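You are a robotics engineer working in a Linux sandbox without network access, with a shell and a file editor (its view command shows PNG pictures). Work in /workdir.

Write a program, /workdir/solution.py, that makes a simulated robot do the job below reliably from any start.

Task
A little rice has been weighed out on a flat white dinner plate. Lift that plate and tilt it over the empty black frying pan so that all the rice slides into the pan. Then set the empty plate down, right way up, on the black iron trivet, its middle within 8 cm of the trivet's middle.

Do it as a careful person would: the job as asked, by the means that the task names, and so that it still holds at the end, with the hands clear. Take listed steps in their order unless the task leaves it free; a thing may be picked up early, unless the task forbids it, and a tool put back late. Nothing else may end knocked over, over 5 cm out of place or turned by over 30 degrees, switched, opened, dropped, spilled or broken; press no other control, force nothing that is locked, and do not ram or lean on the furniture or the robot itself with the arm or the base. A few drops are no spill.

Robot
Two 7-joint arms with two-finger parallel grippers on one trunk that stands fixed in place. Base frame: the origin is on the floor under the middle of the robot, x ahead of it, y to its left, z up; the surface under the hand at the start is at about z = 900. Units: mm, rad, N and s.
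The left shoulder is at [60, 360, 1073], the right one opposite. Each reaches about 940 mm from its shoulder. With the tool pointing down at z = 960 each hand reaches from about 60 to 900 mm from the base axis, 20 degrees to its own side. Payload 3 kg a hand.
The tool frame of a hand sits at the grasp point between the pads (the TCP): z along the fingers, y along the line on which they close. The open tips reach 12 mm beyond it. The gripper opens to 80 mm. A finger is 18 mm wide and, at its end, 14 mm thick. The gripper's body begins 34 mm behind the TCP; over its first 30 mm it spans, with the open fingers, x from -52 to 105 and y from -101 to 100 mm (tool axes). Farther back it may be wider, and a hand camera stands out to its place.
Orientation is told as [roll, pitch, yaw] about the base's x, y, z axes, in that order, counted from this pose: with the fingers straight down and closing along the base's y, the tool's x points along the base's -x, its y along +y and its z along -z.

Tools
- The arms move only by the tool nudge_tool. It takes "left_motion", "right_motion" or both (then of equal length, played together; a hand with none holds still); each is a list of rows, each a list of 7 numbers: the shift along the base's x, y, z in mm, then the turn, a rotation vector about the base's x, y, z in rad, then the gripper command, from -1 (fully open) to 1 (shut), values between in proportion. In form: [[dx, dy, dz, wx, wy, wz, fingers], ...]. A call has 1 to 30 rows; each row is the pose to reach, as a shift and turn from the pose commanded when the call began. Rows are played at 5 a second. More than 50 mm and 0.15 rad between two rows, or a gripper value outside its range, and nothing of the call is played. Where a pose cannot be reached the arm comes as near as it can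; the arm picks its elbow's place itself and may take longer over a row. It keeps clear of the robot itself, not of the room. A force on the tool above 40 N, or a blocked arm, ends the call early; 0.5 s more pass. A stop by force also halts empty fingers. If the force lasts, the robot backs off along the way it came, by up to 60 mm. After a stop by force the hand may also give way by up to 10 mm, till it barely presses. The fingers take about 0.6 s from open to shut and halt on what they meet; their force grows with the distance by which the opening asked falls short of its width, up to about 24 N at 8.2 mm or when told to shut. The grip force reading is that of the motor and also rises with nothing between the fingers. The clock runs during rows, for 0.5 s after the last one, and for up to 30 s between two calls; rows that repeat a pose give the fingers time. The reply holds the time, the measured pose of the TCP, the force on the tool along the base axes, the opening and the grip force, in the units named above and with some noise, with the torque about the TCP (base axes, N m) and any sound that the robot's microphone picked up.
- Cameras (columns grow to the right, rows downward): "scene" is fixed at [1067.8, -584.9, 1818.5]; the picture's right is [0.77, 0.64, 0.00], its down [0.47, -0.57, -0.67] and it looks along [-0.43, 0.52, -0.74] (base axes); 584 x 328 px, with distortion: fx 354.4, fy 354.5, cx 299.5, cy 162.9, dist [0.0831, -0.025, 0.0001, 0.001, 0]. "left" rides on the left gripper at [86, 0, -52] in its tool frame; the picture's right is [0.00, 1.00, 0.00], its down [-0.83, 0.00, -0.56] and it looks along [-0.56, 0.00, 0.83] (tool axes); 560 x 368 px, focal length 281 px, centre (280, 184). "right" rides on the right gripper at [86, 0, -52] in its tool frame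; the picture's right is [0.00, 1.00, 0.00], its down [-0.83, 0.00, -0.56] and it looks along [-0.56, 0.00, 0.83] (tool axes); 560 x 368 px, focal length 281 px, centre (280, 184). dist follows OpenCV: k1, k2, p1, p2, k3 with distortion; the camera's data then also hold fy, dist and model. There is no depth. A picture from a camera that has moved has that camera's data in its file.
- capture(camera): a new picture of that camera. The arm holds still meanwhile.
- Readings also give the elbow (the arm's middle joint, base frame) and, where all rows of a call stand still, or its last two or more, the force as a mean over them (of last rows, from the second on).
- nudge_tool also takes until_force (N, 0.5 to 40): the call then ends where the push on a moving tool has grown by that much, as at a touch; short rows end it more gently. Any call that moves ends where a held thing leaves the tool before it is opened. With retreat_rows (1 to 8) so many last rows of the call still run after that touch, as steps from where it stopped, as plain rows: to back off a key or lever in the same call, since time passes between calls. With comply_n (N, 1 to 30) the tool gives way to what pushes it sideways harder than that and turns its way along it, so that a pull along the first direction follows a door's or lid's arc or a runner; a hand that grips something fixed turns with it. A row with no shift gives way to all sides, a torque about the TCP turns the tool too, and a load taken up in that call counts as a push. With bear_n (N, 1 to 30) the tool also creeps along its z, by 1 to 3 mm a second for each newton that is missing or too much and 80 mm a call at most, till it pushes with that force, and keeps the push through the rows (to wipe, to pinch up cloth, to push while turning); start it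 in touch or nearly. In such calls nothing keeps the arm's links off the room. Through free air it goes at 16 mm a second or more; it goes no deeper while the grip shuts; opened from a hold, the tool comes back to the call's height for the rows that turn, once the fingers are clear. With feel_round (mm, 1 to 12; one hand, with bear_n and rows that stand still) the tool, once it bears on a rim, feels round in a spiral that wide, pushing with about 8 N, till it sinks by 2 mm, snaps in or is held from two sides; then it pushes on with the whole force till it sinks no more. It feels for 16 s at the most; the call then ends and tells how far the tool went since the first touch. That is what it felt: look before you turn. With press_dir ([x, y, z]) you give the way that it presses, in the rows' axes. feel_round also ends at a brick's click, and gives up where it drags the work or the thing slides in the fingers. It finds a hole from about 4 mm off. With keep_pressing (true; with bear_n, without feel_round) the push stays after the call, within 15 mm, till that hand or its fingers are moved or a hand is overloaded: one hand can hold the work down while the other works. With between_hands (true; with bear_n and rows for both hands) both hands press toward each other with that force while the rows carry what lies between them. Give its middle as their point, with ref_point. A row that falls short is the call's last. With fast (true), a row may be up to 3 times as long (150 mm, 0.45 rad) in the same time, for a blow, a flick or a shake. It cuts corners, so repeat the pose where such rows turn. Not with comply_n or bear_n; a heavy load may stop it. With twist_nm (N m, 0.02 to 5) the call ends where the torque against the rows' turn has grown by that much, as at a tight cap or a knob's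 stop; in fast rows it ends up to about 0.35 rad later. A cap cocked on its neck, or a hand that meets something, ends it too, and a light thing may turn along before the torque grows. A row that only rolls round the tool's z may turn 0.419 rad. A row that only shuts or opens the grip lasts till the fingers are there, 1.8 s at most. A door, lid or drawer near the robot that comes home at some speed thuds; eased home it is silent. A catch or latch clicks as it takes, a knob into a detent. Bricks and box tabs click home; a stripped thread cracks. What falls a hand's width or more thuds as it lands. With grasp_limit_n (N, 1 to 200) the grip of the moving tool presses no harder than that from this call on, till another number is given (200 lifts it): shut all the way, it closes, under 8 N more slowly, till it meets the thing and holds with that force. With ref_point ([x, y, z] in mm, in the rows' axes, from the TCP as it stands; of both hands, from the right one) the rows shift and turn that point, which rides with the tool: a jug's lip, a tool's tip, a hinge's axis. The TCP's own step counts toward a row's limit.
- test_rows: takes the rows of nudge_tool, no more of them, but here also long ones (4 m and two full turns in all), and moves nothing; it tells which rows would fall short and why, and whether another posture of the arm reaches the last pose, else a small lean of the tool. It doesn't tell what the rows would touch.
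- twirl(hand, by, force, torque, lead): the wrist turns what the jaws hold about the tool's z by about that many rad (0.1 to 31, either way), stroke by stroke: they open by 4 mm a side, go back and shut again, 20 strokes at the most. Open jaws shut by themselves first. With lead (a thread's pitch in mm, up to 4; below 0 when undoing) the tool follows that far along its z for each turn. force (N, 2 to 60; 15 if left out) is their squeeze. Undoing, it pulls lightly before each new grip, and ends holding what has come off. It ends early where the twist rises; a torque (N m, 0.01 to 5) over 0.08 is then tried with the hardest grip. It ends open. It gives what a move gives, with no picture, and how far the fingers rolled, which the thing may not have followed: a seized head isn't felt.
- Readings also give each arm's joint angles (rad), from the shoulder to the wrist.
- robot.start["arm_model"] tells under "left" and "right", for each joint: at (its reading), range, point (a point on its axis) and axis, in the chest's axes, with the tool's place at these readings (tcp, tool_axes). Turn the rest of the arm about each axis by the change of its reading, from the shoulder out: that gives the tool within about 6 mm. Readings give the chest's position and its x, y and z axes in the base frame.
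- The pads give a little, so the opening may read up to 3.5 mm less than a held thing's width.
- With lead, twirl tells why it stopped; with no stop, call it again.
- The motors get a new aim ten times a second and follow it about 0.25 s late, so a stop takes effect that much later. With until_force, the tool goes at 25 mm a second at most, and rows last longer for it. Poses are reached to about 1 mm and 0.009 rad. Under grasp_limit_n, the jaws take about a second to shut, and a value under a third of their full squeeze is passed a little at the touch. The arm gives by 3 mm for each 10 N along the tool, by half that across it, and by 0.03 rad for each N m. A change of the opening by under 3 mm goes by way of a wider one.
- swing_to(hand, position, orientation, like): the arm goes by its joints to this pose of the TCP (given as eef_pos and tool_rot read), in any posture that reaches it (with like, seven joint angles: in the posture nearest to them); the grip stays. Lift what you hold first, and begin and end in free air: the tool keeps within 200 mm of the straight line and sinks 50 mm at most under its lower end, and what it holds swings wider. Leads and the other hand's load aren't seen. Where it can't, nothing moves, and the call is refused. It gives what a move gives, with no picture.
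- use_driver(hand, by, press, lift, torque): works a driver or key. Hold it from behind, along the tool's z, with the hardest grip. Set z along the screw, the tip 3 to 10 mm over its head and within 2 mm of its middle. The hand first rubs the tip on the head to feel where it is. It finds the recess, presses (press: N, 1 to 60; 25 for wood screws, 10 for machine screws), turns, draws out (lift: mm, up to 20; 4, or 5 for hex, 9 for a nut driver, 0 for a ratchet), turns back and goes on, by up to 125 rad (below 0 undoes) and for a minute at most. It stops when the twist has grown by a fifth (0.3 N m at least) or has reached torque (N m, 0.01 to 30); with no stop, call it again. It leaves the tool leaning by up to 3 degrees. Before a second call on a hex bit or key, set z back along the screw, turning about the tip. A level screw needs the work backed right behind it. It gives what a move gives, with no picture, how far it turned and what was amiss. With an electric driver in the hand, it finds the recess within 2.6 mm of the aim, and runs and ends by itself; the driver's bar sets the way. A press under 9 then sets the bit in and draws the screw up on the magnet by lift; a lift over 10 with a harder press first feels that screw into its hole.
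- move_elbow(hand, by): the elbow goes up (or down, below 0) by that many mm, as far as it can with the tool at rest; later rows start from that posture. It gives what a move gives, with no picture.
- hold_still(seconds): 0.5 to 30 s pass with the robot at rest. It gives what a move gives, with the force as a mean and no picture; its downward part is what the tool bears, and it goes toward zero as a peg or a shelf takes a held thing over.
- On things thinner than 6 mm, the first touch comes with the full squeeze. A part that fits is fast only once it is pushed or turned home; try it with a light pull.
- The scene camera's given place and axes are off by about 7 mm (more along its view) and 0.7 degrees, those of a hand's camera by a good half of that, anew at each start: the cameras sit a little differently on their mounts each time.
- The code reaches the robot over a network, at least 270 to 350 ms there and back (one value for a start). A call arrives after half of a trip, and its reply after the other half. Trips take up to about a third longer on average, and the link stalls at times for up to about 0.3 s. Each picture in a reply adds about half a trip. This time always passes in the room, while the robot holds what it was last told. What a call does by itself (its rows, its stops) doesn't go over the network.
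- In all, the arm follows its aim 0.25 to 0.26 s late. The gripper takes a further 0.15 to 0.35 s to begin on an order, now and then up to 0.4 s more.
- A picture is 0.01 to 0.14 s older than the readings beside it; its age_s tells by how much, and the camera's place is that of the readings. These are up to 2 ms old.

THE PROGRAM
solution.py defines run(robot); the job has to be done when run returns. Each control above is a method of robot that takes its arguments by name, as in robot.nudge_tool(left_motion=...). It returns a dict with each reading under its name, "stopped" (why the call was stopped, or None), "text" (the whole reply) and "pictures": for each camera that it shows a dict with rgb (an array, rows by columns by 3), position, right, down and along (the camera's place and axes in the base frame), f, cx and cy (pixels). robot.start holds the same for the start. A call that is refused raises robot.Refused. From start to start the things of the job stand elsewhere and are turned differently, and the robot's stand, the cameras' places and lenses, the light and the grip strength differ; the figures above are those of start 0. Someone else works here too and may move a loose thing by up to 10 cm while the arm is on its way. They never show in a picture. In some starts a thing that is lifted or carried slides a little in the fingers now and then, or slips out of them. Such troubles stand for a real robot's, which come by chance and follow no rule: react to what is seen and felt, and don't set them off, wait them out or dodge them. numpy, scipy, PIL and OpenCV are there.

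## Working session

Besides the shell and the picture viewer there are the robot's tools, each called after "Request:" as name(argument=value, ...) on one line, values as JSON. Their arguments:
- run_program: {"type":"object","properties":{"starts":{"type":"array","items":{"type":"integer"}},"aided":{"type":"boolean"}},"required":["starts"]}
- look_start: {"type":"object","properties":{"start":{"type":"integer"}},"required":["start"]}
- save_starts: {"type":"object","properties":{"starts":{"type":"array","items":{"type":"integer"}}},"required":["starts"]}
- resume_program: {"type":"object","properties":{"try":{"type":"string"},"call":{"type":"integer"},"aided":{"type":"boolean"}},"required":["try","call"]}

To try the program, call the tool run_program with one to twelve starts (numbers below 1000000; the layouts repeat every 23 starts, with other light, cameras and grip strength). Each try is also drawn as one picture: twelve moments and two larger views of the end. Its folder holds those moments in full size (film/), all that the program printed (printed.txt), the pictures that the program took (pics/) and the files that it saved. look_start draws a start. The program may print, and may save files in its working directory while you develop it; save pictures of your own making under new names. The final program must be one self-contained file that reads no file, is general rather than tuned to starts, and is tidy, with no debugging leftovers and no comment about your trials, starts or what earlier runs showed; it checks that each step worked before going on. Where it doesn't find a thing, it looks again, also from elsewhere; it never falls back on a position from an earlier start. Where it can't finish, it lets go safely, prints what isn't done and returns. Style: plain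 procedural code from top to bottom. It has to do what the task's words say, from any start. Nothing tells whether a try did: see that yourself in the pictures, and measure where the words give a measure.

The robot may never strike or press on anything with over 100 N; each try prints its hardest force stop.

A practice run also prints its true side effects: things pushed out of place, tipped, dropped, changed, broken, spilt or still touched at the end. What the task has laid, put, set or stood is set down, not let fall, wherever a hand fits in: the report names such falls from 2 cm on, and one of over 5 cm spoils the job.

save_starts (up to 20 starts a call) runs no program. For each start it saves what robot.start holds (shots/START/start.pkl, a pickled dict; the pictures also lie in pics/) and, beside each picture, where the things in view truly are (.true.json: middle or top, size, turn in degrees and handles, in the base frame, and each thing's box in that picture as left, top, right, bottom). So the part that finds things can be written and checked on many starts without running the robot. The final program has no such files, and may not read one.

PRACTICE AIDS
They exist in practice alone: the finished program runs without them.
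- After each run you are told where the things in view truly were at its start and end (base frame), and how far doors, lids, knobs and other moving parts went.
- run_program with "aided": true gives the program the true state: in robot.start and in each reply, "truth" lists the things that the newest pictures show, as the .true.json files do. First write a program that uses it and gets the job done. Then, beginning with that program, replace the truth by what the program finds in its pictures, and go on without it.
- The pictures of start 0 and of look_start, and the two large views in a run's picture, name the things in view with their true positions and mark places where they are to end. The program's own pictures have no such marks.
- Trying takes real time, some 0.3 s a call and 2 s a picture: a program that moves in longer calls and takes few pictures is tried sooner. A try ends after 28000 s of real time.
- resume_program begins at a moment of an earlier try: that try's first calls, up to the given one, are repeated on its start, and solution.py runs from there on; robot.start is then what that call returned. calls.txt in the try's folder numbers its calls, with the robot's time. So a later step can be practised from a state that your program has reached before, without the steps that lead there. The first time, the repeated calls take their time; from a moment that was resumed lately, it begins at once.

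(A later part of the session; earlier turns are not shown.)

```bash
cd /workdir && for s in 28 37 31; do echo == $s; sed -n '/take_plate/,$p' runs/021_start$s/log.txt | grep -v "test:" | head -64 | cut -c1-190; done
```

```text
== 28
 17 take_plate       t 34.8 [443. 176. 973.] pit  -3 Fz -5.7 T-0.64 w 7.4 f 44 | tilt 11 dist 101.5 side -3
 18 take_plate       t 37.4 [ 442.  176. 1040.] pit  -6 Fz -5.9 T-0.60 w 7.4 f 44 | tilt 14 dist 101.3 side -3
      HELD (-14, 99)
      find pan_map ['019_left'] (array([ 651., -324.]), '019_left') err[-0.5 -6.2]
 21 go_over_pan      t 41.4 [ 479.   29. 1042.] pit  -6 Fz -5.6 T-0.60 w 7.4 f 44 | tilt 14 dist 100.9 side -3
      HELD (-14, 103)
 23 go_over_pan      t 45.2 [ 515. -117. 1043.] pit  -6 Fz -7.1 T-0.64 w 4.9 f 44 | tilt 14 dist 106.1 side -3
      HELD (-14, 107)
 25 put_back         t 50.4 [ 444.  176. 1023.] pit  -6 Fz -5.9 T-0.63 w 4.8 f 44 | tilt 14 dist 105.3 side -3
 26 put_back         t 54.5 [442. 177. 945.] pit   3 Fz -6.3 T-0.69 w 3.4 f 44 | tilt  5 dist 106.9 side -2
 27 settle           t 56.8 [443. 177. 936.] pit   5 Fz -3.1 T-0.56 w 3.4 f 44 | tilt  3 dist 107.2 side -2 stopped in row 7 (right hand): the force on the tool changed by as much as was ask
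 28 settle           t 58.2 [443. 177. 936.] pit   5 Fz -2.3 T-0.60 w 3.4 f 44 | tilt  3 dist 107.3 side -2
 29 withdraw         t 59.8 [443. 177. 936.] pit   5 Fz -0.1 T 0.02 w18.4 f  0 | tilt  0 dist 108.5 side -2
 30 withdraw         t 62.0 [393. 178. 943.] pit   5 Fz  0.1 T-0.01 w18.4 f  0 | tilt  0 dist 158.5 side -3
 32 withdraw         t 64.1 [ 378.  180. 1031.] pit   5 Fz -0.4 T-0.02 w18.4 f  0 | tilt  0 dist 200.2 side -1 right hand out of reach, approached as far as the arm can: row 5 (row 5: the ar
 33 measure_plate    t 65.7 [ 379.  180. 1031.] pit   5 Fz -0.4 T-0.00 w79.5 f  0 | tilt  0 dist 200.0 side -1 right hand out of reach, approached as far as the arm can: row 1 (row 1: the ar
      find plate_map ['036_right'] (array([549.9, 170. ]), '036_right') err[-1.1 -5. ]
      lying (array([549.7, 171.6, 942. ]), 'tilt', 0, 'err[-1.3 -3.4]')
      find plate_map ['034_left'] (array([549.7, 171.6]), '034_left') err[-1.3 -3.4]
      find plate_map ['035_scene'] (array([549.7, 171.6]), '035_scene') err[-1.3 -3.4]
 37 approach_plate   t 69.0 [ 379.  180. 1031.] pit   5 Fz  0.3 T 0.00 w15.8 f  0 | tilt  0 dist 200.0 side -1 right hand out of reach, approached as far as the arm can: row 2 (row 2: the ar
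 38 withdraw         t 71.1 [ 379.  180. 1031.] pit   5 Fz  0.0 T 0.01 w17.9 f  0 | tilt  0 dist 200.0 side -1
 39 withdraw         t 72.1 [ 379.  180. 1031.] pit   5 Fz  0.8 T 0.02 w17.9 f  0 | tilt  0 dist 200.0 side -1 right hand out of reach, approached as far as the arm can: row 1 (row 1: the ar
 41 withdraw         t 79.0 [ 379.   36. 1041.] pit   5 Fz  0.2 T-0.01 w17.9 f  0 | tilt  0 dist 247.6 side-145
 42 withdraw         t 81.0 [ 365.   36. 1142.] pit   5 Fz -1.3 T 0.03 w17.9 f  0 | tilt  0 dist 314.6 side-146
 43 measure_plate    t 83.9 [ 356.   88. 1190.] pit  45 Fz  0.0 T-0.01 w79.6 f  0 | tilt  0 dist 336.4 side-95
      find plate_map ['046_right'] (array([549.7, 171.6]), '046_right') err[-1.3 -3.4]
      lying (array([549.9, 171.3, 943.1]), 'tilt', 0, 'err[-1.1 -3.7]')
      find plate_map ['044_left'] (array([549.9, 171.3]), '044_left') err[-1.1 -3.7]
      find plate_map ['045_scene'] (array([549.9, 171.3]), '045_scene') err[-1.1 -3.7]
 47 approach_plate   t 88.6 [392. 177. 953.] pit  12 Fz  0.1 T 0.00 w16.4 f  0 | tilt  0 dist 160.8 side -4
      find plate_map ['048_left'] (array([549.9, 171.3]), '048_left') err[-1.1 -3.7]
      find plate_map ['049_scene'] (array([549.9, 171.3]), '049_scene') err[-1.1 -3.7]
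 50 draw_plate_out   t 92.2 [435. 175. 942.] pit  12 Fz -0.4 T 0.04 w16.4 f  0 | tilt  0 dist 116.3 side -4
 51 draw_plate_out   t 94.1 [435. 175. 942.] pit  12 Fz -0.4 T 0.07 w 2.1 f 44 | tilt  1 dist 116.5 side -3
 52 draw_plate_out   t 95.3 [424. 181. 942.] pit  12 Fz -0.5 T 0.09 w 2.1 f 44 | tilt  1 dist 117.3 side -4
 53 grip_deep        t 97.1 [424. 181. 943.] pit  12 Fz -0.5 T 0.02 w18.1 f  0 | tilt  0 dist 117.0 side -3
 54 grip_deep        t 98.5 [425. 181. 935.] pit   3 Fz -0.2 T-0.01 w18.1 f  0 | tilt  0 dist 114.8 side -3
 55 grip_deep        t100.5 [442. 181. 934.] pit   3 Fz  2.2 T-0.03 w18.1 f  0 | tilt  0 dist  99.4 side -1
 56 grip_deep        t102.3 [442. 181. 933.] pit   4 Fz  0.8 T-0.59 w 7.3 f 44 | tilt  4 dist 101.1 side -2
 57 take_plate       t105.0 [443. 182. 973.] pit  -2 Fz -6.7 T-0.61 w 6.9 f 44 | tilt 12 dist 101.6 side -1
 58 take_plate       t107.6 [ 442.  181. 1040.] pit  -6 Fz -6.6 T-0.63 w 6.9 f 44 | tilt 15 dist 101.3 side -1
      HELD (-15, 99)
      find pan_map ['059_left'] (array([ 651., -324.]), '059_left') err[-0.5 -6.2]
 61 go_over_pan      t111.6 [ 479.   31. 1040.] pit  -6 Fz -6.8 T-0.60 w 6.9 f 44 | tilt 15 dist 101.6 side -1
      HELD (-15, 102)
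 63 go_over_pan      t115.3 [ 515. -117. 1042.] pit  -6 Fz -5.3 T-0.63 w 6.9 f 44 | tilt 15 dist 101.0 side -1
      HELD (-15, 103)
      find pan_map ['064_left'] None 
      find pan_map ['065_right', '066_scene'] (array([ 639., -309.]), '066_scene') err[-12.5   8.8]
 68 go_over_pan      t119.3 [ 498. -107. 1041.] pit  -6 Fz -5.2 T-0.63 w 6.9 f 44 | tilt 15 dist 102.0 side -1
      HELD (-15, 105)
      find pan_map ['069_left'] None 
      find pan_map ['070_right', '071_scene'] (array([ 642., -309.]), '071_scene') err[-9.5  8.8]
 72 pour_rice        t125.0 [ 538. -168. 1118.] pit  45 Fz -5.4 T-0.48 w 6.9 f 44 | tilt 36 dist 101.3 side -0
 73 pour_rice        t130.8 [ 635. -315. 1175.] pit 104 Fz -5.9 T-0.02 w 5.3 f 44 | tilt 83 dist 101.4 side -1
 74 pour_rice        t133.2 [ 633. -317. 1176.] pit 104 Fz -6.2 T-0.00 w 5.3 f 44 | tilt 83 dist 101.6 side -1
 75 pour_rice        t137.8 [ 522. -144. 1156.] pit  25 Fz -6.4 T-0.60 w 5.8 f 44 | tilt  9 dist 101.6 side -2
      HELD (7, 192)
      RICE False
      find trivet_map ['077_left', '078_scene'] (array([540., 417.]), '078_scene') err[ 8. -9.]
 79 set_on_trivet    t143.3 [ 487.  178. 1160.] pit  25 Fz -6.7 T-0.60 w 5.9 f 44 | tilt 10 dist 101.8 side -1
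      LANDING 13 edge -132
 82 set_on_trivet    t147.0 [ 494.  405. 1149.] pit  25 Fz -6.2 T-0.64 w 5.9 f 44 | tilt 11 dist 102.2 side -1
== 37
 17 take_plate       t 36.3 [574. 246. 975.] pit  -3 Fz -6.2 T-0.62 w 7.4 f 43 | tilt 11 dist 101.2 side  1
 18 take_plate       t 38.9 [ 574.  246. 1043.] pit  -6 Fz -5.8 T-0.63 w 7.4 f 43 | tilt 14 dist 100.4 side  1
      HELD (-15, 157)
      find pan_map ['019_right'] (array([ 429., -201.]), '019_right') err[ 0.8 -1.9]
 21 go_over_pan      t 43.9 [ 558.  133. 1042.] pit  -6 Fz -6.2 T-0.63 w 7.4 f 43 | tilt 15 dist 101.1 side  1
      HELD (-15, 118)
 23 go_over_pan      t 47.8 [ 541.   19. 1043.] pit  -6 Fz -6.4 T-0.64 w 7.4 f 43 | tilt 14 dist 100.8 side  0
 24 check_level      t 49.4 [ 540.   20. 1042.] pit  -5 Fz -6.3 T-0.61 w15.4 f 17 | tilt 17 dist 107.9 side  1
 25 check_level      t 51.5 [ 541.   20. 1043.] pit  -5 Fz  0.7 T-0.69 w 3.0 f 43 | tilt 13 dist 110.7 side  1
      HELD (-12, 105)
 27 check_level      t 53.7 [ 541.   20. 1043.] pit  -5 Fz -0.6 T-0.67 w 3.0 f 43 | tilt 13 dist 110.7 side  1
 28 put_back         t 59.1 [ 574.  247. 1024.] pit  -6 Fz -5.2 T-0.66 w 3.0 f 43 | tilt 14 dist 111.3 side  1
 29 put_back         t 63.1 [574. 246. 946.] pit   3 Fz -5.7 T-0.69 w 3.0 f 43 | tilt  5 dist 110.3 side  1
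 30 settle           t 65.3 [574. 246. 936.] pit   5 Fz -2.5 T-0.64 w 3.0 f 43 | tilt  3 dist 111.2 side  1 stopped in row 7 (left hand): the force on the tool changed by as much as was aske
 31 settle           t 66.7 [574. 246. 936.] pit   5 Fz -2.3 T-0.57 w 3.0 f 43 | tilt  3 dist 111.3 side  1
 32 withdraw         t 69.3 [574. 246. 935.] pit   5 Fz -0.4 T 0.00 w18.0 f  0 | tilt  0 dist 111.2 side  1
 33 withdraw         t 71.5 [538. 282. 941.] pit   6 Fz  0.2 T-0.01 w18.0 f  0 | tilt  0 dist 162.6 side  1
 35 withdraw         t 73.8 [ 528.  292. 1042.] pit   6 Fz  0.3 T-0.01 w18.0 f  0 | tilt  0 dist 208.6 side  1
 36 measure_plate    t 76.5 [ 444.  250. 1187.] pit  45 Fz  0.2 T-0.04 w79.7 f  0 | tilt  0 dist 341.0 side-89
      find plate_map ['039_left'] (array([650.3, 169.6]), '039_left') err[-1.7  2.6]
      lying (array([650.9, 168.3, 941.9]), 'tilt', 0, 'err[-1.1  1.3]')
      find plate_map ['037_right'] (array([650.9, 168.3]), '037_right') err[-1.1  1.3]
      find plate_map ['038_scene'] (array([647.9, 168.3]), '038_scene') err[-4.1  1.3]
 40 approach_plate   t 81.2 [539. 280. 950.] pit  12 Fz  0.9 T 0.00 w16.0 f  0 | tilt  0 dist 161.4 side -0
      find plate_map ['041_right'] (array([650.9, 168.3]), '041_right') err[-1.1  1.3]
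      find plate_map ['042_scene'] (array([647.9, 168.3]), '042_scene') err[-4.1  1.3]
 43 draw_plate_out   t 84.9 [569. 250. 941.] pit  12 Fz -0.1 T 0.02 w16.0 f  0 | tilt  0 dist 117.8 side -0
 44 draw_plate_out   t 86.5 [569. 250. 941.] pit  12 Fz  0.7 T 0.03 w 2.1 f 43 | tilt  0 dist 118.7 side  1
 45 draw_plate_out   t 87.7 [564. 264. 940.] pit  12 Fz  0.0 T 0.13 w 2.1 f 43 | tilt  0 dist 118.3 side  0
 46 grip_deep        t 89.5 [564. 264. 940.] pit  12 Fz  0.4 T 0.01 w18.0 f  0 | tilt  0 dist 118.5 side  1
 47 grip_deep        t 90.9 [566. 263. 933.] pit   3 Fz  0.0 T-0.04 w18.0 f  0 | tilt  0 dist 116.3 side  2
 48 grip_deep        t 92.9 [578. 251. 932.] pit   3 Fz  0.2 T 0.01 w18.0 f  0 | tilt  0 dist  99.2 side  2
 49 grip_deep        t 94.9 [578. 251. 932.] pit   4 Fz  0.0 T-0.45 w 7.4 f 43 | tilt  7 dist 100.4 side  2
 50 take_plate       t 97.5 [578. 251. 971.] pit  -3 Fz -5.4 T-0.62 w 7.9 f 42 | tilt 12 dist 100.9 side  2
 51 take_plate       t100.1 [ 578.  251. 1039.] pit  -6 Fz -5.8 T-0.64 w 7.9 f 44 | tilt 14 dist 100.8 side  1
      HELD (-15, 154)
      find pan_map ['052_right'] (array([ 429., -201.]), '052_right') err[ 0.8 -1.9]
 54 go_over_pan      t104.5 [ 559.  135. 1040.] pit  -6 Fz -6.4 T-0.57 w 7.8 f 43 | tilt 14 dist 101.3 side  1
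      HELD (-14, 96)
 56 go_over_pan      t108.4 [ 541.   20. 1040.] pit  -6 Fz -6.3 T-0.62 w 7.8 f 43 | tilt 14 dist 101.2 side  2
      HELD (-14, 93)
      find pan_map ['057_right'] (array([ 429., -198.]), '057_right') err[0.8 1.1]
 58 pour_rice        t113.1 [ 505.  -45. 1116.] pit  45 Fz -6.0 T-0.49 w 7.1 f 43 | tilt 36 dist 100.7 side  1
 59 pour_rice        t118.9 [ 422. -200. 1175.] pit 104 Fz -5.7 T-0.00 w 5.3 f 43 | tilt 82 dist 101.0 side  2
 60 pour_rice        t121.3 [ 423. -200. 1174.] pit 105 Fz -5.8 T-0.02 w 5.2 f 43 | tilt 83 dist 101.1 side  1
 61 pour_rice        t125.7 [ 521.  -18. 1154.] pit  25 Fz -5.8 T-0.59 w 5.6 f 43 | tilt 10 dist 101.2 side  1
      HELD (10, 98)
      RICE False
      find trivet_map ['063_right', '064_scene'] (array([897., 327.]), '064_scene') err[0. 5.]
 65 set_on_trivet    t131.6 [ 610.  219. 1158.] pit  25 Fz -6.3 T-0.63 w 6.1 f 44 | tilt 12 dist 102.1 side  1
      LANDING -45 edge -141
 67 set_on_trivet    t136.1 [ 847.  376. 1148.] pit  25 Fz -5.8 T-0.55 w 6.6 f 44 | tilt 17 dist 102.0 side  2
      find trivet_map ['068_left', '069_right', '070_scene'] (array([903., 306.]), '069_right') err[  6. -16.]
 71 land_plate       t140.5 [ 819.  405. 1018.] pit   5 Fz -5.6 T-0.60 w 3.9 f 43 | tilt  3 dist 106.2 side  2
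 72 land_plate       t144.3 [805. 419. 947.] pit   7 Fz -6.4 T-0.65 w 3.9 f 43 | tilt  1 dist 106.9 side  2
 73 settle           t146.6 [805. 418. 936.] pit   7 Fz -2.5 T-0.52 w 3.4 f 43 | tilt  1 dist 106.4 side  2 stopped in row 8 (left hand): the force on the tool changed by as much as was aske
 74 settle           t148.0 [804. 419. 937.] pit   8 Fz -2.9 T-0.52 w 3.4 f 43 | tilt  1 dist 107.4 side  2
 75 withdraw         t150.6 [805. 420. 936.] pit   8 Fz -0.6 T-0.01 w17.7 f  0 | tilt  0 dist 107.5 side  3
 76 withdraw         t152.8 [770. 455. 944.] pit   8 Fz -0.3 T 0.01 w17.7 f  0 | tilt  0 dist 157.7 side  3
 78 withdraw         t155.0 [ 758.  464. 1044.] pit   8 Fz -0.6 T 0.00 w17.7 f  0 | tilt  0 dist 205.7 side  1
 79 plate_on_trivet  t157.8 [ 697.  399. 1189.] pit  46 Fz -0.4 T 0.04 w80.2 f  0 | tilt  0 dist 321.3 side-90
      find plate_map ['080_left'] (array([876., 342.]), '080_left') err[-3.  0.]
      lying (array([876.8, 344. , 941.9]), 'tilt', 0, 'err[-2.2  2. ]')
== 31
 17 take_plate       t 37.4 [606. 278. 974.] pit  -2 Fz -0.3 T-0.64 w11.1 f 28 | tilt 10 dist 107.2 side -5
 18 take_plate       t 40.0 [ 606.  278. 1042.] pit  -6 Fz -6.1 T-0.64 w11.0 f 28 | tilt  6 dist 107.2 side -5
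      HELD (6, 103)
      find pan_map ['019_right'] (array([ 456., -186.]), '019_right') err[ 2.6 -2.6]
 21 go_over_pan      t 44.2 [ 581.  160. 1043.] pit  -6 Fz -6.6 T-0.68 w 9.7 f 28 | tilt  5 dist 109.3 side -1
 22 check_level      t 46.4 [ 581.  159. 1044.] pit  -6 Fz -6.1 T-0.60 w15.5 f 15 | tilt 19 dist 110.4 side -1
 23 check_level      t 48.4 [ 581.  160. 1043.] pit  -6 Fz -5.6 T-0.67 w11.7 f 28 | tilt 10 dist 111.5 side -1
      HELD (11, 106)
 25 go_over_pan      t 52.2 [ 559.   39. 1043.] pit  -6 Fz -5.9 T-0.71 w11.7 f 27 | tilt 10 dist 111.8 side -1
      HELD (11, 108)
      find pan_map ['026_right'] None 
      find pan_map ['027_left', '028_scene'] (array([ 447., -183.]), '028_scene') err[-6.4  0.4]
 29 pour_rice        t 58.2 [ 525.  -27. 1120.] pit  45 Fz -6.4 T-0.41 w 7.0 f 24 | tilt 50 dist 116.3 side  2
 30 pour_rice        t 64.2 [ 449. -185. 1178.] pit 104 Fz -5.3 T 0.12 w 2.2 f 28 | tilt 91 dist 116.2 side  2
 31 pour_rice        t 66.7 [ 449. -184. 1179.] pit 104 Fz -6.1 T 0.09 w 2.2 f 28 | tilt 91 dist 117.2 side  1
 32 pour_rice        t 71.9 [ 539.   -0. 1156.] pit  25 Fz -6.6 T-0.66 w 5.5 f 28 | tilt 26 dist 122.0 side  3
      HELD (27, 120)
      RICE False
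      find trivet_map ['034_right', '035_scene'] (array([936., 420.]), '035_scene') err[-1. -1.]
 36 set_on_trivet    t 78.2 [ 636.  244. 1159.] pit  25 Fz -5.3 T-0.64 w 5.6 f 28 | tilt 28 dist 121.3 side  3
      LANDING -46 edge -142
 38 set_on_trivet    t 82.2 [ 902.  455. 1150.] pit  25 Fz -5.7 T-0.62 w 7.1 f 28 | tilt 32 dist 121.9 side  3
      find trivet_map ['039_left', '040_right', '041_scene'] (array([948., 411.]), '039_left') err[ 11. -10.]
 42 land_plate       t 87.0 [ 873.  483. 1018.] pit   5 Fz -5.9 T-0.68 w 7.4 f 28 | tilt 13 dist 122.1 side  2
 43 land_plate       t 90.8 [860. 497. 948.] pit   7 Fz -5.2 T-0.51 w 3.4 f 28 | tilt  2 dist 122.2 side  3
 44 settle           t 93.0 [860. 497. 940.] pit   7 Fz -1.9 T-0.55 w 2.3 f 28 | tilt  0 dist 122.2 side  4 stopped in row 6 (left hand): the force on the tool changed by as much as was aske
 45 settle           t 94.4 [860. 497. 940.] pit   7 Fz -4.0 T-0.53 w 2.4 f 28 | tilt  0 dist 122.2 side  3
 46 settle           t 96.0 [860. 497. 940.] pit   8 Fz -0.9 T-0.48 w 2.3 f 28 | tilt  1 dist 121.9 side  2 stopped in row 3 (left hand): the force on the tool changed by as much as was aske
 47 settle           t 97.4 [860. 497. 940.] pit   7 Fz -0.8 T-0.42 w 2.3 f 28 | tilt  1 dist 122.6 side  3
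 48 withdraw         t100.1 [860. 497. 940.] pit   8 Fz  0.0 T 0.01 w18.1 f  0 | tilt  0 dist 122.7 side  3
 49 withdraw         t102.4 [825. 531. 949.] pit   8 Fz -0.4 T-0.05 w18.1 f  0 | tilt  0 dist 172.2 side  2
 51 withdraw         t104.9 [ 815.  542. 1048.] pit   8 Fz -0.2 T 0.03 w18.1 f  0 | tilt  0 dist 220.4 side  2
 52 plate_on_trivet  t107.8 [ 738.  493. 1190.] pit  45 Fz  0.0 T-0.02 w80.0 f  0 | tilt  0 dist 342.6 side-86
      find plate_map ['053_left'] (array([939., 405.]), '053_left') err[-5. -3.]
      lying (array([937.8, 405.6, 941.7]), 'tilt', 0, 'err[-6.2 -2.4]')
```

View /workdir/runs/021_start37/film.png

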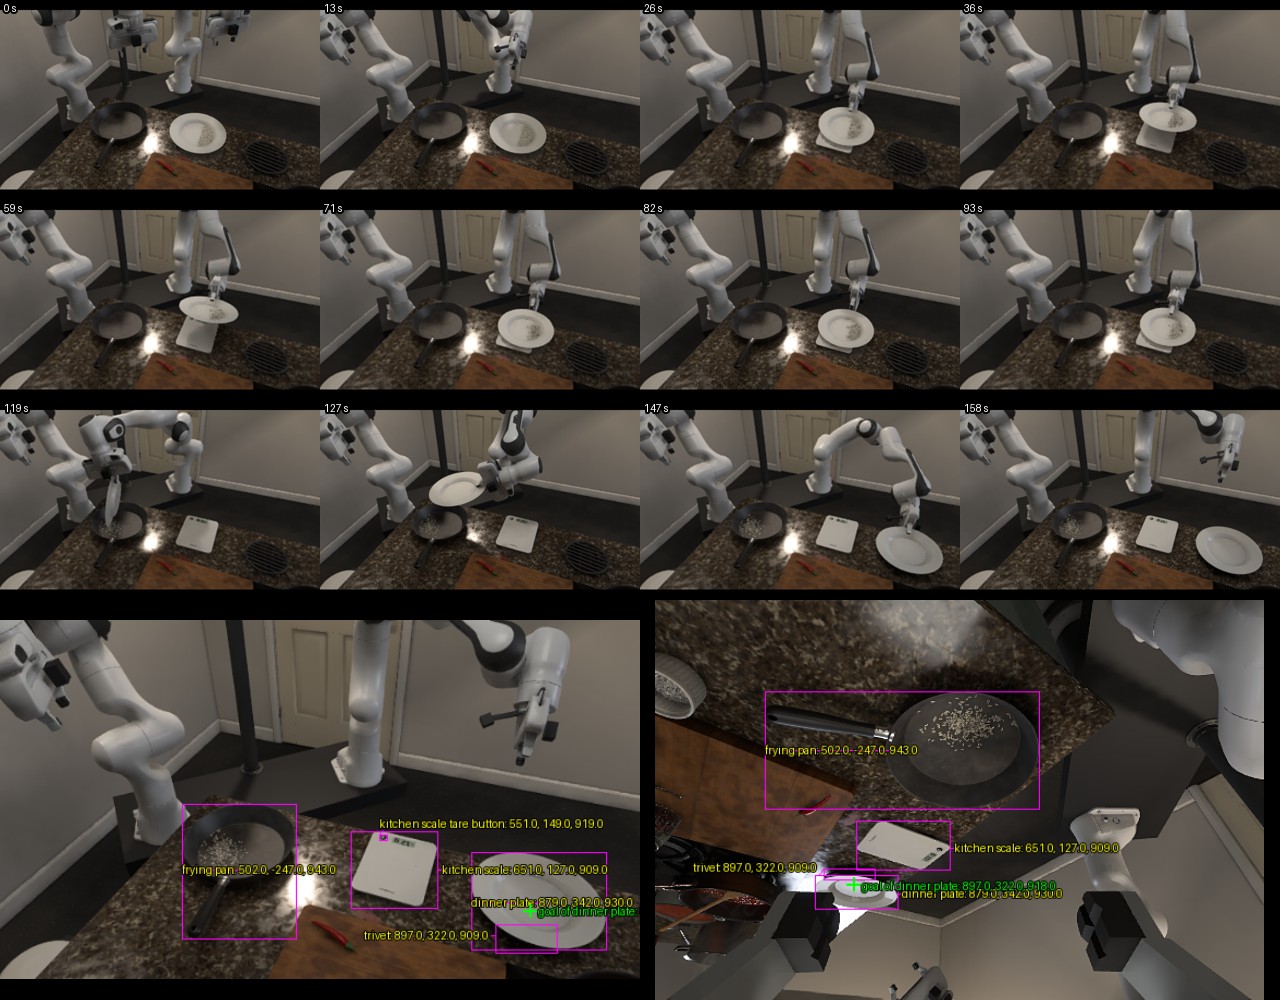

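```bash
cd /workdir && cp main.py main_021.py && cat main.py spy.py > solution.py && cat t9.py
```

```text
import re,sys,glob
for d in sum([sorted(glob.glob(g)) for g in sys.argv[1:]],[]):
    out=[];F=0
    for l in open(d+'/log.txt'):
        m=re.match(r' *(\d+) (\w+) +t *([\d.]+) .* pit *(-?\d+) .* w *([\d.]+) f *(\d+) \| tilt *(\d+) dist *([\d.]+)',l)
        if m and int(m[6])>10 and m[2] not in('draw_plate_out',):
            F=F or m[6]; s=f"{m[2][:2]}{m[4]}:{float(m[8]):.0f}"
            if not(out and out[-1].startswith('la') and s.startswith('la')): out.append(s)
    print(d[5:],'f',F,' '.join(out))
```

Request:
run_program(starts=[40,41,42,43,44,45,46,47,48,49,50,51], aided=true)

```text
start 40: the program ran to its end; ended at 105 s after 54 calls; force stops 0; side effects: none; picture: runs/022_start40/film.png
truly, at the start (base frame, mm): dinner plate middle [699.0, 79.0, 930.0], turned -135.0 degrees; frying pan middle [578.0, -281.0, 943.0], turned -45.0 degrees; trivet top [924.0, 275.0, 918.0], turned -30.0 degrees; chilli middle [820.0, -141.0, 939.0], turned 25.0 degrees
truly, at the end (base frame, mm): dinner plate middle [904.0, 300.0, 930.0], turned -136.0 degrees; frying pan middle [578.0, -281.0, 943.0], turned -45.0 degrees; trivet top [924.0, 275.0, 918.0], turned -30.0 degrees; trivet middle [924.0, 275.0, 909.0], turned -30.0 degrees; kitchen scale middle [686.0, 92.0, 909.0], turned -135.0 degrees
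truly, parts that move: kitchen scale tare button slides from 0 (shut) to 2 (open) mm: -0 at the start, -0 to -0 on the way, -0 at the end; left crockery cupboard door turns from 0 (shut) to 108 (open) degrees: 0 at the start, 0 to 0 on the way, 0 at the end
approach; pour 100; pour 100; rice False; Done.

start 41: the program ran to its end; ended at 102 s after 47 calls; force stops 0; side effects: none; picture: runs/022_start41/film.png
truly, at the start (base frame, mm): dinner plate middle [699.0, 79.0, 930.0], turned -135.0 degrees; frying pan middle [404.0, -229.0, 943.0], turned -139.0 degrees; trivet top [910.0, 272.0, 918.0], turned 56.0 degrees; chilli middle [820.0, -141.0, 939.0], turned 25.0 degrees
truly, at the end (base frame, mm): dinner plate middle [899.0, 280.0, 930.0], turned -136.0 degrees; frying pan middle [404.0, -229.0, 943.0], turned -139.0 degrees; trivet top [910.0, 272.0, 918.0], turned 56.0 degrees; trivet middle [910.0, 272.0, 909.0], turned 56.0 degrees; kitchen scale middle [686.0, 92.0, 909.0], turned -135.0 degrees
truly, parts that move: kitchen scale tare button slides from 0 (shut) to 2 (open) mm: -0 at the start, -0 to -0 on the way, -0 at the end; left crockery cupboard door turns from 0 (shut) to 108 (open) degrees: 0 at the start, 0 to 0 on the way, 0 at the end
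approach; pour 104; rice False; Done.

start 42: the program ran to its end; ended at 103 s after 51 calls; force stops 0; side effects: none; picture: runs/022_start42/film.png
truly, at the start (base frame, mm): dinner plate middle [663.0, 115.0, 930.0], turned -135.0 degrees; frying pan middle [543.0, -246.0, 943.0], turned -45.0 degrees; trivet top [858.0, 366.0, 918.0], turned 97.0 degrees; chilli middle [785.0, -106.0, 939.0], turned 25.0 degrees; kitchen scale middle [651.0, 127.0, 909.0], turned -135.0 degrees
truly, at the end (base frame, mm): dinner plate middle [850.0, 373.0, 930.0], turned -135.0 degrees; frying pan middle [543.0, -246.0, 943.0], turned -45.0 degrees; trivet top [858.0, 366.0, 918.0], turned 97.0 degrees; trivet middle [858.0, 366.0, 909.0], turned 97.0 degrees; kitchen scale middle [651.0, 127.0, 909.0], turned -135.0 degrees
truly, parts that move: kitchen scale tare button slides from 0 (shut) to 2 (open) mm: -0 at the start, -0 to -0 on the way, -0 at the end; left crockery cupboard door turns from 0 (shut) to 108 (open) degrees: 0 at the start, 0 to 0 on the way, 0 at the end
approach; pour 104; rice False; Done.

start 43: the program ran to its end; ended at 97 s after 50 calls; force stops 0; side effects: none; picture: runs/022_start43/film.png
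truly, at the start (base frame, mm): dinner plate middle [699.0, 79.0, 930.0], turned -135.0 degrees; frying pan middle [522.0, -348.0, 943.0], turned -43.0 degrees; trivet top [866.0, 301.0, 918.0], turned -60.0 degrees; chilli middle [820.0, -141.0, 939.0], turned 25.0 degrees; kitchen scale middle [686.0, 92.0, 909.0], turned -135.0 degrees; trivet middle [866.0, 301.0, 909.0], turned -60.0 degrees
truly, at the end (base frame, mm): dinner plate middle [879.0, 278.0, 930.0], turned -136.0 degrees; frying pan middle [522.0, -348.0, 943.0], turned -43.0 degrees; trivet top [866.0, 301.0, 918.0], turned -60.0 degrees; trivet middle [866.0, 301.0, 909.0], turned -60.0 degrees; kitchen scale tare button middle [586.0, 114.0, 919.0], slid to -0.0 (shut 0.0, open 2.0); kitchen scale middle [686.0, 92.0, 909.0], turned -135.0 degrees
truly, parts that move: kitchen scale tare button slides from 0 (shut) to 2 (open) mm: -0 at the start, -0 to -0 on the way, -0 at the end; left crockery cupboard door turns from 0 (shut) to 108 (open) degrees: 0 at the start, 0 to 0 on the way, 0 at the end
approach; pour 96; rice False; Done.

start 44: the program ran to its end; ended at 123 s after 60 calls; force stops 0; side effects: none; picture: runs/022_start44/film.png
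truly, at the start (base frame, mm): dinner plate middle [734.0, 115.0, 930.0], turned -135.0 degrees; frying pan middle [543.0, -247.0, 943.0], turned -31.0 degrees; trivet top [984.0, 356.0, 918.0], turned 159.0 degrees
truly, at the end (base frame, mm): dinner plate middle [988.0, 360.0, 930.0], turned -120.0 degrees; frying pan middle [543.0, -247.0, 943.0], turned -31.0 degrees; trivet top [984.0, 356.0, 918.0], turned 159.0 degrees; trivet middle [984.0, 356.0, 909.0], turned 159.0 degrees; kitchen scale middle [721.0, 127.0, 909.0], turned -135.0 degrees; kitchen scale tare button middle [622.0, 149.0, 919.0], slid to -0.0 (shut 0.0, open 2.0)
truly, parts that move: kitchen scale tare button slides from 0 (shut) to 2 (open) mm: -0 at the start, -0 to -0 on the way, -0 at the end; left crockery cupboard door turns from 0 (shut) to 108 (open) degrees: 0 at the start, 0 to 0 on the way, 0 at the end
approach; pour 104; pour 104; rice True; rice False; Done.

start 45: the program ran to its end; ended at 98 s after 47 calls; force stops 0; side effects: none; picture: runs/022_start45/film.png
truly, at the start (base frame, mm): dinner plate middle [734.0, 115.0, 930.0], turned -135.0 degrees; frying pan middle [566.0, -234.0, 943.0], turned -57.0 degrees; trivet top [955.0, 349.0, 918.0], turned 99.0 degrees; kitchen scale tare button middle [622.0, 149.0, 919.0], slid to -0.0 (shut 0.0, open 2.0); kitchen scale middle [721.0, 127.0, 909.0], turned -135.0 degrees
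truly, at the end (base frame, mm): dinner plate middle [958.0, 339.0, 930.0], turned -135.0 degrees; frying pan middle [566.0, -234.0, 943.0], turned -57.0 degrees; trivet top [955.0, 349.0, 918.0], turned 99.0 degrees; trivet middle [955.0, 349.0, 909.0], turned 99.0 degrees; kitchen scale middle [721.0, 127.0, 909.0], turned -135.0 degrees; kitchen scale tare button middle [622.0, 149.0, 919.0], slid to -0.0 (shut 0.0, open 2.0)
truly, parts that move: kitchen scale tare button slides from 0 (shut) to 2 (open) mm: -0 at the start, -0 to -0 on the way, -0 at the end; left crockery cupboard door turns from 0 (shut) to 108 (open) degrees: 0 at the start, 0 to 0 on the way, 0 at the end
approach; pour 104; rice False; Done.

start 46: the program ran to its end; ended at 104 s after 49 calls; force stops 0; side effects: none; picture: runs/022_start46/film.png
truly, at the start (base frame, mm): dinner plate middle [663.0, 115.0, 930.0], turned -135.0 degrees; frying pan middle [543.0, -246.0, 943.0], turned -45.0 degrees; trivet top [870.0, 347.0, 918.0], turned 92.0 degrees; chilli middle [785.0, -106.0, 939.0], turned 25.0 degrees; kitchen scale middle [651.0, 127.0, 909.0], turned -135.0 degrees
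truly, at the end (base frame, mm): dinner plate middle [865.0, 340.0, 930.0], turned -136.0 degrees; frying pan middle [543.0, -246.0, 943.0], turned -45.0 degrees; trivet top [870.0, 347.0, 918.0], turned 92.0 degrees; trivet middle [870.0, 347.0, 909.0], turned 92.0 degrees; kitchen scale middle [651.0, 127.0, 909.0], turned -135.0 degrees
truly, parts that move: kitchen scale tare button slides from 0 (shut) to 2 (open) mm: -0 at the start, -0 to -0 on the way, -0 at the end; left crockery cupboard door turns from 0 (shut) to 108 (open) degrees: 0 at the start, 0 to 0 on the way, 0 at the end
approach; pour 104; rice False; Done.

start 47: the program ran to its end; ended at 98 s after 48 calls; force stops 0; side effects: none; picture: runs/022_start47/film.png
truly, at the start (base frame, mm): dinner plate middle [699.0, 79.0, 930.0], turned -135.0 degrees; frying pan middle [565.0, -257.0, 943.0], turned -40.0 degrees; trivet top [907.0, 312.0, 918.0], turned 118.0 degrees; kitchen scale middle [686.0, 92.0, 909.0], turned -135.0 degrees
truly, at the end (base frame, mm): dinner plate middle [906.0, 306.0, 930.0], turned -137.0 degrees; frying pan middle [565.0, -257.0, 943.0], turned -40.0 degrees; trivet top [907.0, 312.0, 918.0], turned 118.0 degrees; trivet middle [907.0, 312.0, 909.0], turned 118.0 degrees; kitchen scale tare button middle [586.0, 114.0, 919.0], slid to -0.0 (shut 0.0, open 2.0); kitchen scale middle [686.0, 92.0, 909.0], turned -135.0 degrees
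truly, parts that move: kitchen scale tare button slides from 0 (shut) to 2 (open) mm: -0 at the start, -0 to -0 on the way, -0 at the end; left crockery cupboard door turns from 0 (shut) to 108 (open) degrees: 0 at the start, 0 to 0 on the way, 0 at the end
approach; pour 104; rice False; Done.

start 48: the program ran to its end; ended at 105 s after 49 calls; force stops 0; side effects: none; picture: runs/022_start48/film.png
truly, at the start (base frame, mm): dinner plate middle [663.0, 115.0, 930.0], turned -135.0 degrees; frying pan middle [462.0, -305.0, 943.0], turned -63.0 degrees; trivet top [868.0, 313.0, 918.0], turned 45.0 degrees; kitchen scale middle [651.0, 127.0, 909.0], turned -135.0 degrees; chilli middle [785.0, -106.0, 939.0], turned 25.0 degrees; trivet middle [868.0, 313.0, 909.0], turned 45.0 degrees
truly, at the end (base frame, mm): dinner plate middle [858.0, 323.0, 930.0], turned -135.0 degrees; frying pan middle [462.0, -305.0, 943.0], turned -63.0 degrees; trivet top [868.0, 313.0, 918.0], turned 45.0 degrees; trivet middle [868.0, 313.0, 909.0], turned 45.0 degrees; kitchen scale middle [651.0, 127.0, 909.0], turned -135.0 degrees
truly, parts that move: kitchen scale tare button slides from 0 (shut) to 2 (open) mm: -0 at the start, -0 to -0 on the way, -0 at the end; left crockery cupboard door turns from 0 (shut) to 108 (open) degrees: 0 at the start, 0 to 0 on the way, 0 at the end
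approach; pour 104; rice False; Done.

start 49: the program ran to its end; ended at 96 s after 47 calls; force stops 0; side effects: none; picture: runs/022_start49/film.png
truly, at the start (base frame, mm): dinner plate middle [663.0, 115.0, 930.0], turned -135.0 degrees; frying pan middle [426.0, -225.0, 943.0], turned -136.0 degrees; trivet top [900.0, 390.0, 918.0], turned 127.0 degrees; kitchen scale middle [651.0, 127.0, 909.0], turned -135.0 degrees
truly, at the end (base frame, mm): dinner plate middle [892.0, 380.0, 930.0], turned -138.0 degrees; frying pan middle [426.0, -225.0, 943.0], turned -136.0 degrees; trivet top [900.0, 390.0, 918.0], turned 127.0 degrees; trivet middle [900.0, 390.0, 909.0], turned 127.0 degrees; kitchen scale middle [651.0, 127.0, 909.0], turned -135.0 degrees
truly, parts that move: kitchen scale tare button slides from 0 (shut) to 2 (open) mm: -0 at the start, -0 to -0 on the way, -0 at the end; left crockery cupboard door turns from 0 (shut) to 108 (open) degrees: 0 at the start, 0 to 0 on the way, 0 at the end
approach; pour 104; rice False; Done.

start 50: the program ran to its end; ended at 101 s after 52 calls; force stops 0; side effects: none; picture: runs/022_start50/film.png
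truly, at the start (base frame, mm): dinner plate middle [663.0, 115.0, 930.0], turned -135.0 degrees; frying pan middle [432.0, -195.0, 943.0], turned 134.0 degrees; trivet top [905.0, 331.0, 918.0], turned -14.0 degrees; kitchen scale middle [651.0, 127.0, 909.0], turned -135.0 degrees
truly, at the end (base frame, mm): dinner plate middle [883.0, 354.0, 930.0], turned -135.0 degrees; frying pan middle [432.0, -195.0, 943.0], turned 134.0 degrees; trivet top [905.0, 331.0, 918.0], turned -14.0 degrees; trivet middle [905.0, 331.0, 909.0], turned -14.0 degrees; kitchen scale middle [651.0, 127.0, 909.0], turned -135.0 degrees
truly, parts that move: kitchen scale tare button slides from 0 (shut) to 2 (open) mm: -0 at the start, -0 to -0 on the way, -0 at the end; left crockery cupboard door turns from 0 (shut) to 108 (open) degrees: 0 at the start, 0 to 0 on the way, 0 at the end
approach; pour 96; rice False; Done.

start 51: the program ran to its end; ended at 105 s after 53 calls; force stops 0; side effects: none; picture: runs/022_start51/film.png
truly, at the start (base frame, mm): dinner plate middle [588.0, 150.0, 930.0], turned -90.0 degrees; frying pan middle [739.0, -327.0, 943.0], turned -6.0 degrees; trivet top [532.0, 426.0, 918.0], turned -102.0 degrees; trivet middle [532.0, 426.0, 909.0], turned -102.0 degrees; kitchen scale middle [570.0, 150.0, 909.0], turned -90.0 degrees
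truly, at the end (base frame, mm): dinner plate middle [524.0, 422.0, 930.0], turned -75.0 degrees; frying pan middle [739.0, -327.0, 943.0], turned -6.0 degrees; trivet top [532.0, 426.0, 918.0], turned -102.0 degrees; kitchen scale tare button middle [484.0, 95.0, 919.0], slid to -0.0 (shut 0.0, open 2.0); kitchen scale middle [570.0, 150.0, 909.0], turned -90.0 degrees
truly, parts that move: left crockery cupboard door turns from 0 (shut) to 108 (open) degrees: 0 at the start, 0 to 0 on the way, 0 at the end; kitchen scale tare button slides from 0 (shut) to 2 (open) mm: -0 at the start, -0 to -0 on the way, -0 at the end
approach; pour 104; rice False; Done.
```

```bash
cd /workdir && python3 t9.py 'runs/022_*'; ls runs/022_start40 runs/022_start40/pics runs/022_start40/film; cat > t12.py <<'E'
import sys,glob,re,dev,numpy as np
from PIL import Image,ImageDraw
tiles=[]
for d in sum([sorted(glob.glob(g)) for g in sys.argv[1:]],[]):
    pics=sorted(p for p in glob.glob(d+'/pics/*.png') if 'scene' not in p)
    last=pics[-1]; side=last.split('_')[-1]
    other=[p for p in pics if not p.endswith(side)][-1]
    T=Image.new('RGB',(900,296))
    for k,p in enumerate((last,other)): T.paste(Image.open(p).convert('RGB').resize((450,296),Image.LANCZOS),(450*k,0))
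    ImageDraw.Draw(T).text((3,3),d[5:],fill='yellow'); tiles.append(T)
W=Image.new('RGB',(1800,296*((len(tiles)+1)//2)))
for j,T in enumerate(tiles): W.paste(T,(900*(j%2),296*(j//2)))
W.save('m1.png')
E
python3 t12.py 'runs/022_*'
```

```text
022_start40 f 28 gr4:100 ta-3:100 ta-6:100 go-6:100 go-6:100 go-6:100 po45:101 po100:101 po100:108 po25:108 se25:108 se25:109 la5:110 se8:109 se8:109
022_start41 f 28 gr4:100 ta-3:100 ta-6:101 go-6:101 go-6:108 po45:108 po104:108 po104:110 po25:110 se25:110 se25:110 la5:110 se8:111 se7:111
022_start42 f 41 gr4:100 ta-3:100 ta-6:101 go-6:101 go-6:100 po45:101 po104:102 po104:101 po25:102 se25:105 se25:105 la5:106 se7:105 se7:105 se8:105 se8:105 se8:105 se8:105
022_start43 f 25 gr4:100 ta-3:99 ta-6:100 go-6:100 go-6:100 po45:109 po96:114 po96:116 po25:118 se25:118 se25:117 la5:117 se7:122 se7:122
022_start44 f 39 gr4:101 ta-3:101 ta-6:101 go-6:100 go-6:101 go-6:102 po45:101 po104:102 po104:101 po25:102 po104:110 po104:110 po104:117 po25:118 se25:118 se25:118 la5:118 se7:118 se7:118
022_start45 f 24 gr4:101 ta-3:108 ta-6:108 go-6:108 go-6:108 po45:108 po104:110 po104:110 po25:112 se25:112 se25:111 la5:112 se8:113 se8:113
022_start46 f 31 gr4:102 ta-3:102 ta-6:101 go-6:106 go-6:106 po45:107 po104:109 po104:109 po25:110 se25:110 se25:110 la5:110 se8:111 se8:111 se8:111 se8:110
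022_start47 f 30 gr4:102 ta-3:102 ta-6:102 go-6:102 go-6:102 po45:102 po104:103 po104:102 po25:104 se25:104 se25:105 la5:105 se8:104 se8:104
022_start48 f 43 gr4:101 ta-3:101 ta-6:100 go-6:100 go-6:101 po45:100 po104:101 po104:101 po25:101 se25:102 se25:102 la5:102 se7:102 se8:102 se8:102 se8:102
022_start49 f 32 gr4:100 ta-3:102 ta-6:100 go-6:100 go-6:101 po45:101 po104:102 po104:106 po25:109 se25:109 se25:109 la5:110 se7:109 se8:109
022_start50 f 38 gr4:100 ta-3:100 ta-6:100 go-6:100 go-6:100 po45:100 po96:100 po96:102 po25:101 se25:102 se25:101 la5:101 se8:102 se8:102 se7:102 se8:102
022_start51 f 44 gr4:101 ta-3:101 ta-6:101 go-6:100 go-6:100 po45:101 po104:100 po104:101 po25:102 se25:101 se25:102 la5:102 se7:102 se8:102 se8:102 se8:102
runs/022_start40:
calls.txt
film
film.png
held_019_right.pkl
held_024_right.pkl
held_026_right.pkl
held_031_right.pkl
held_036_right.pkl
log.txt
pics
printed.txt
rice_036_right.pkl
solution.py

runs/022_start40/film:
00_0s.png
01_12s.png
02_18s.png
03_27s.png
04_37s.png
05_50s.png
06_58s.png
07_71s.png
08_81s.png
09_91s.png
10_96s.png
11_105s.png

runs/022_start40/pics:
000_left.json
000_left.png
000_right.json
000_right.png
000_scene.json
000_scene.png
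005_right.json
005_right.png
006_scene.json
006_scene.png
007_left.json
007_left.png
010_right.json
010_right.png
011_scene.json
011_scene.png
024_right.json
024_right.png
030_right.json
030_right.png
032_right.json
032_right.png
038_right.json
038_right.png
046_right.json
046_right.png
047_right.json
047_right.png
048_scene.json
048_scene.png
053_left.json
053_left.png
054_right.json
054_right.png
055_scene.json
055_scene.png
068_left.json
068_left.png
```

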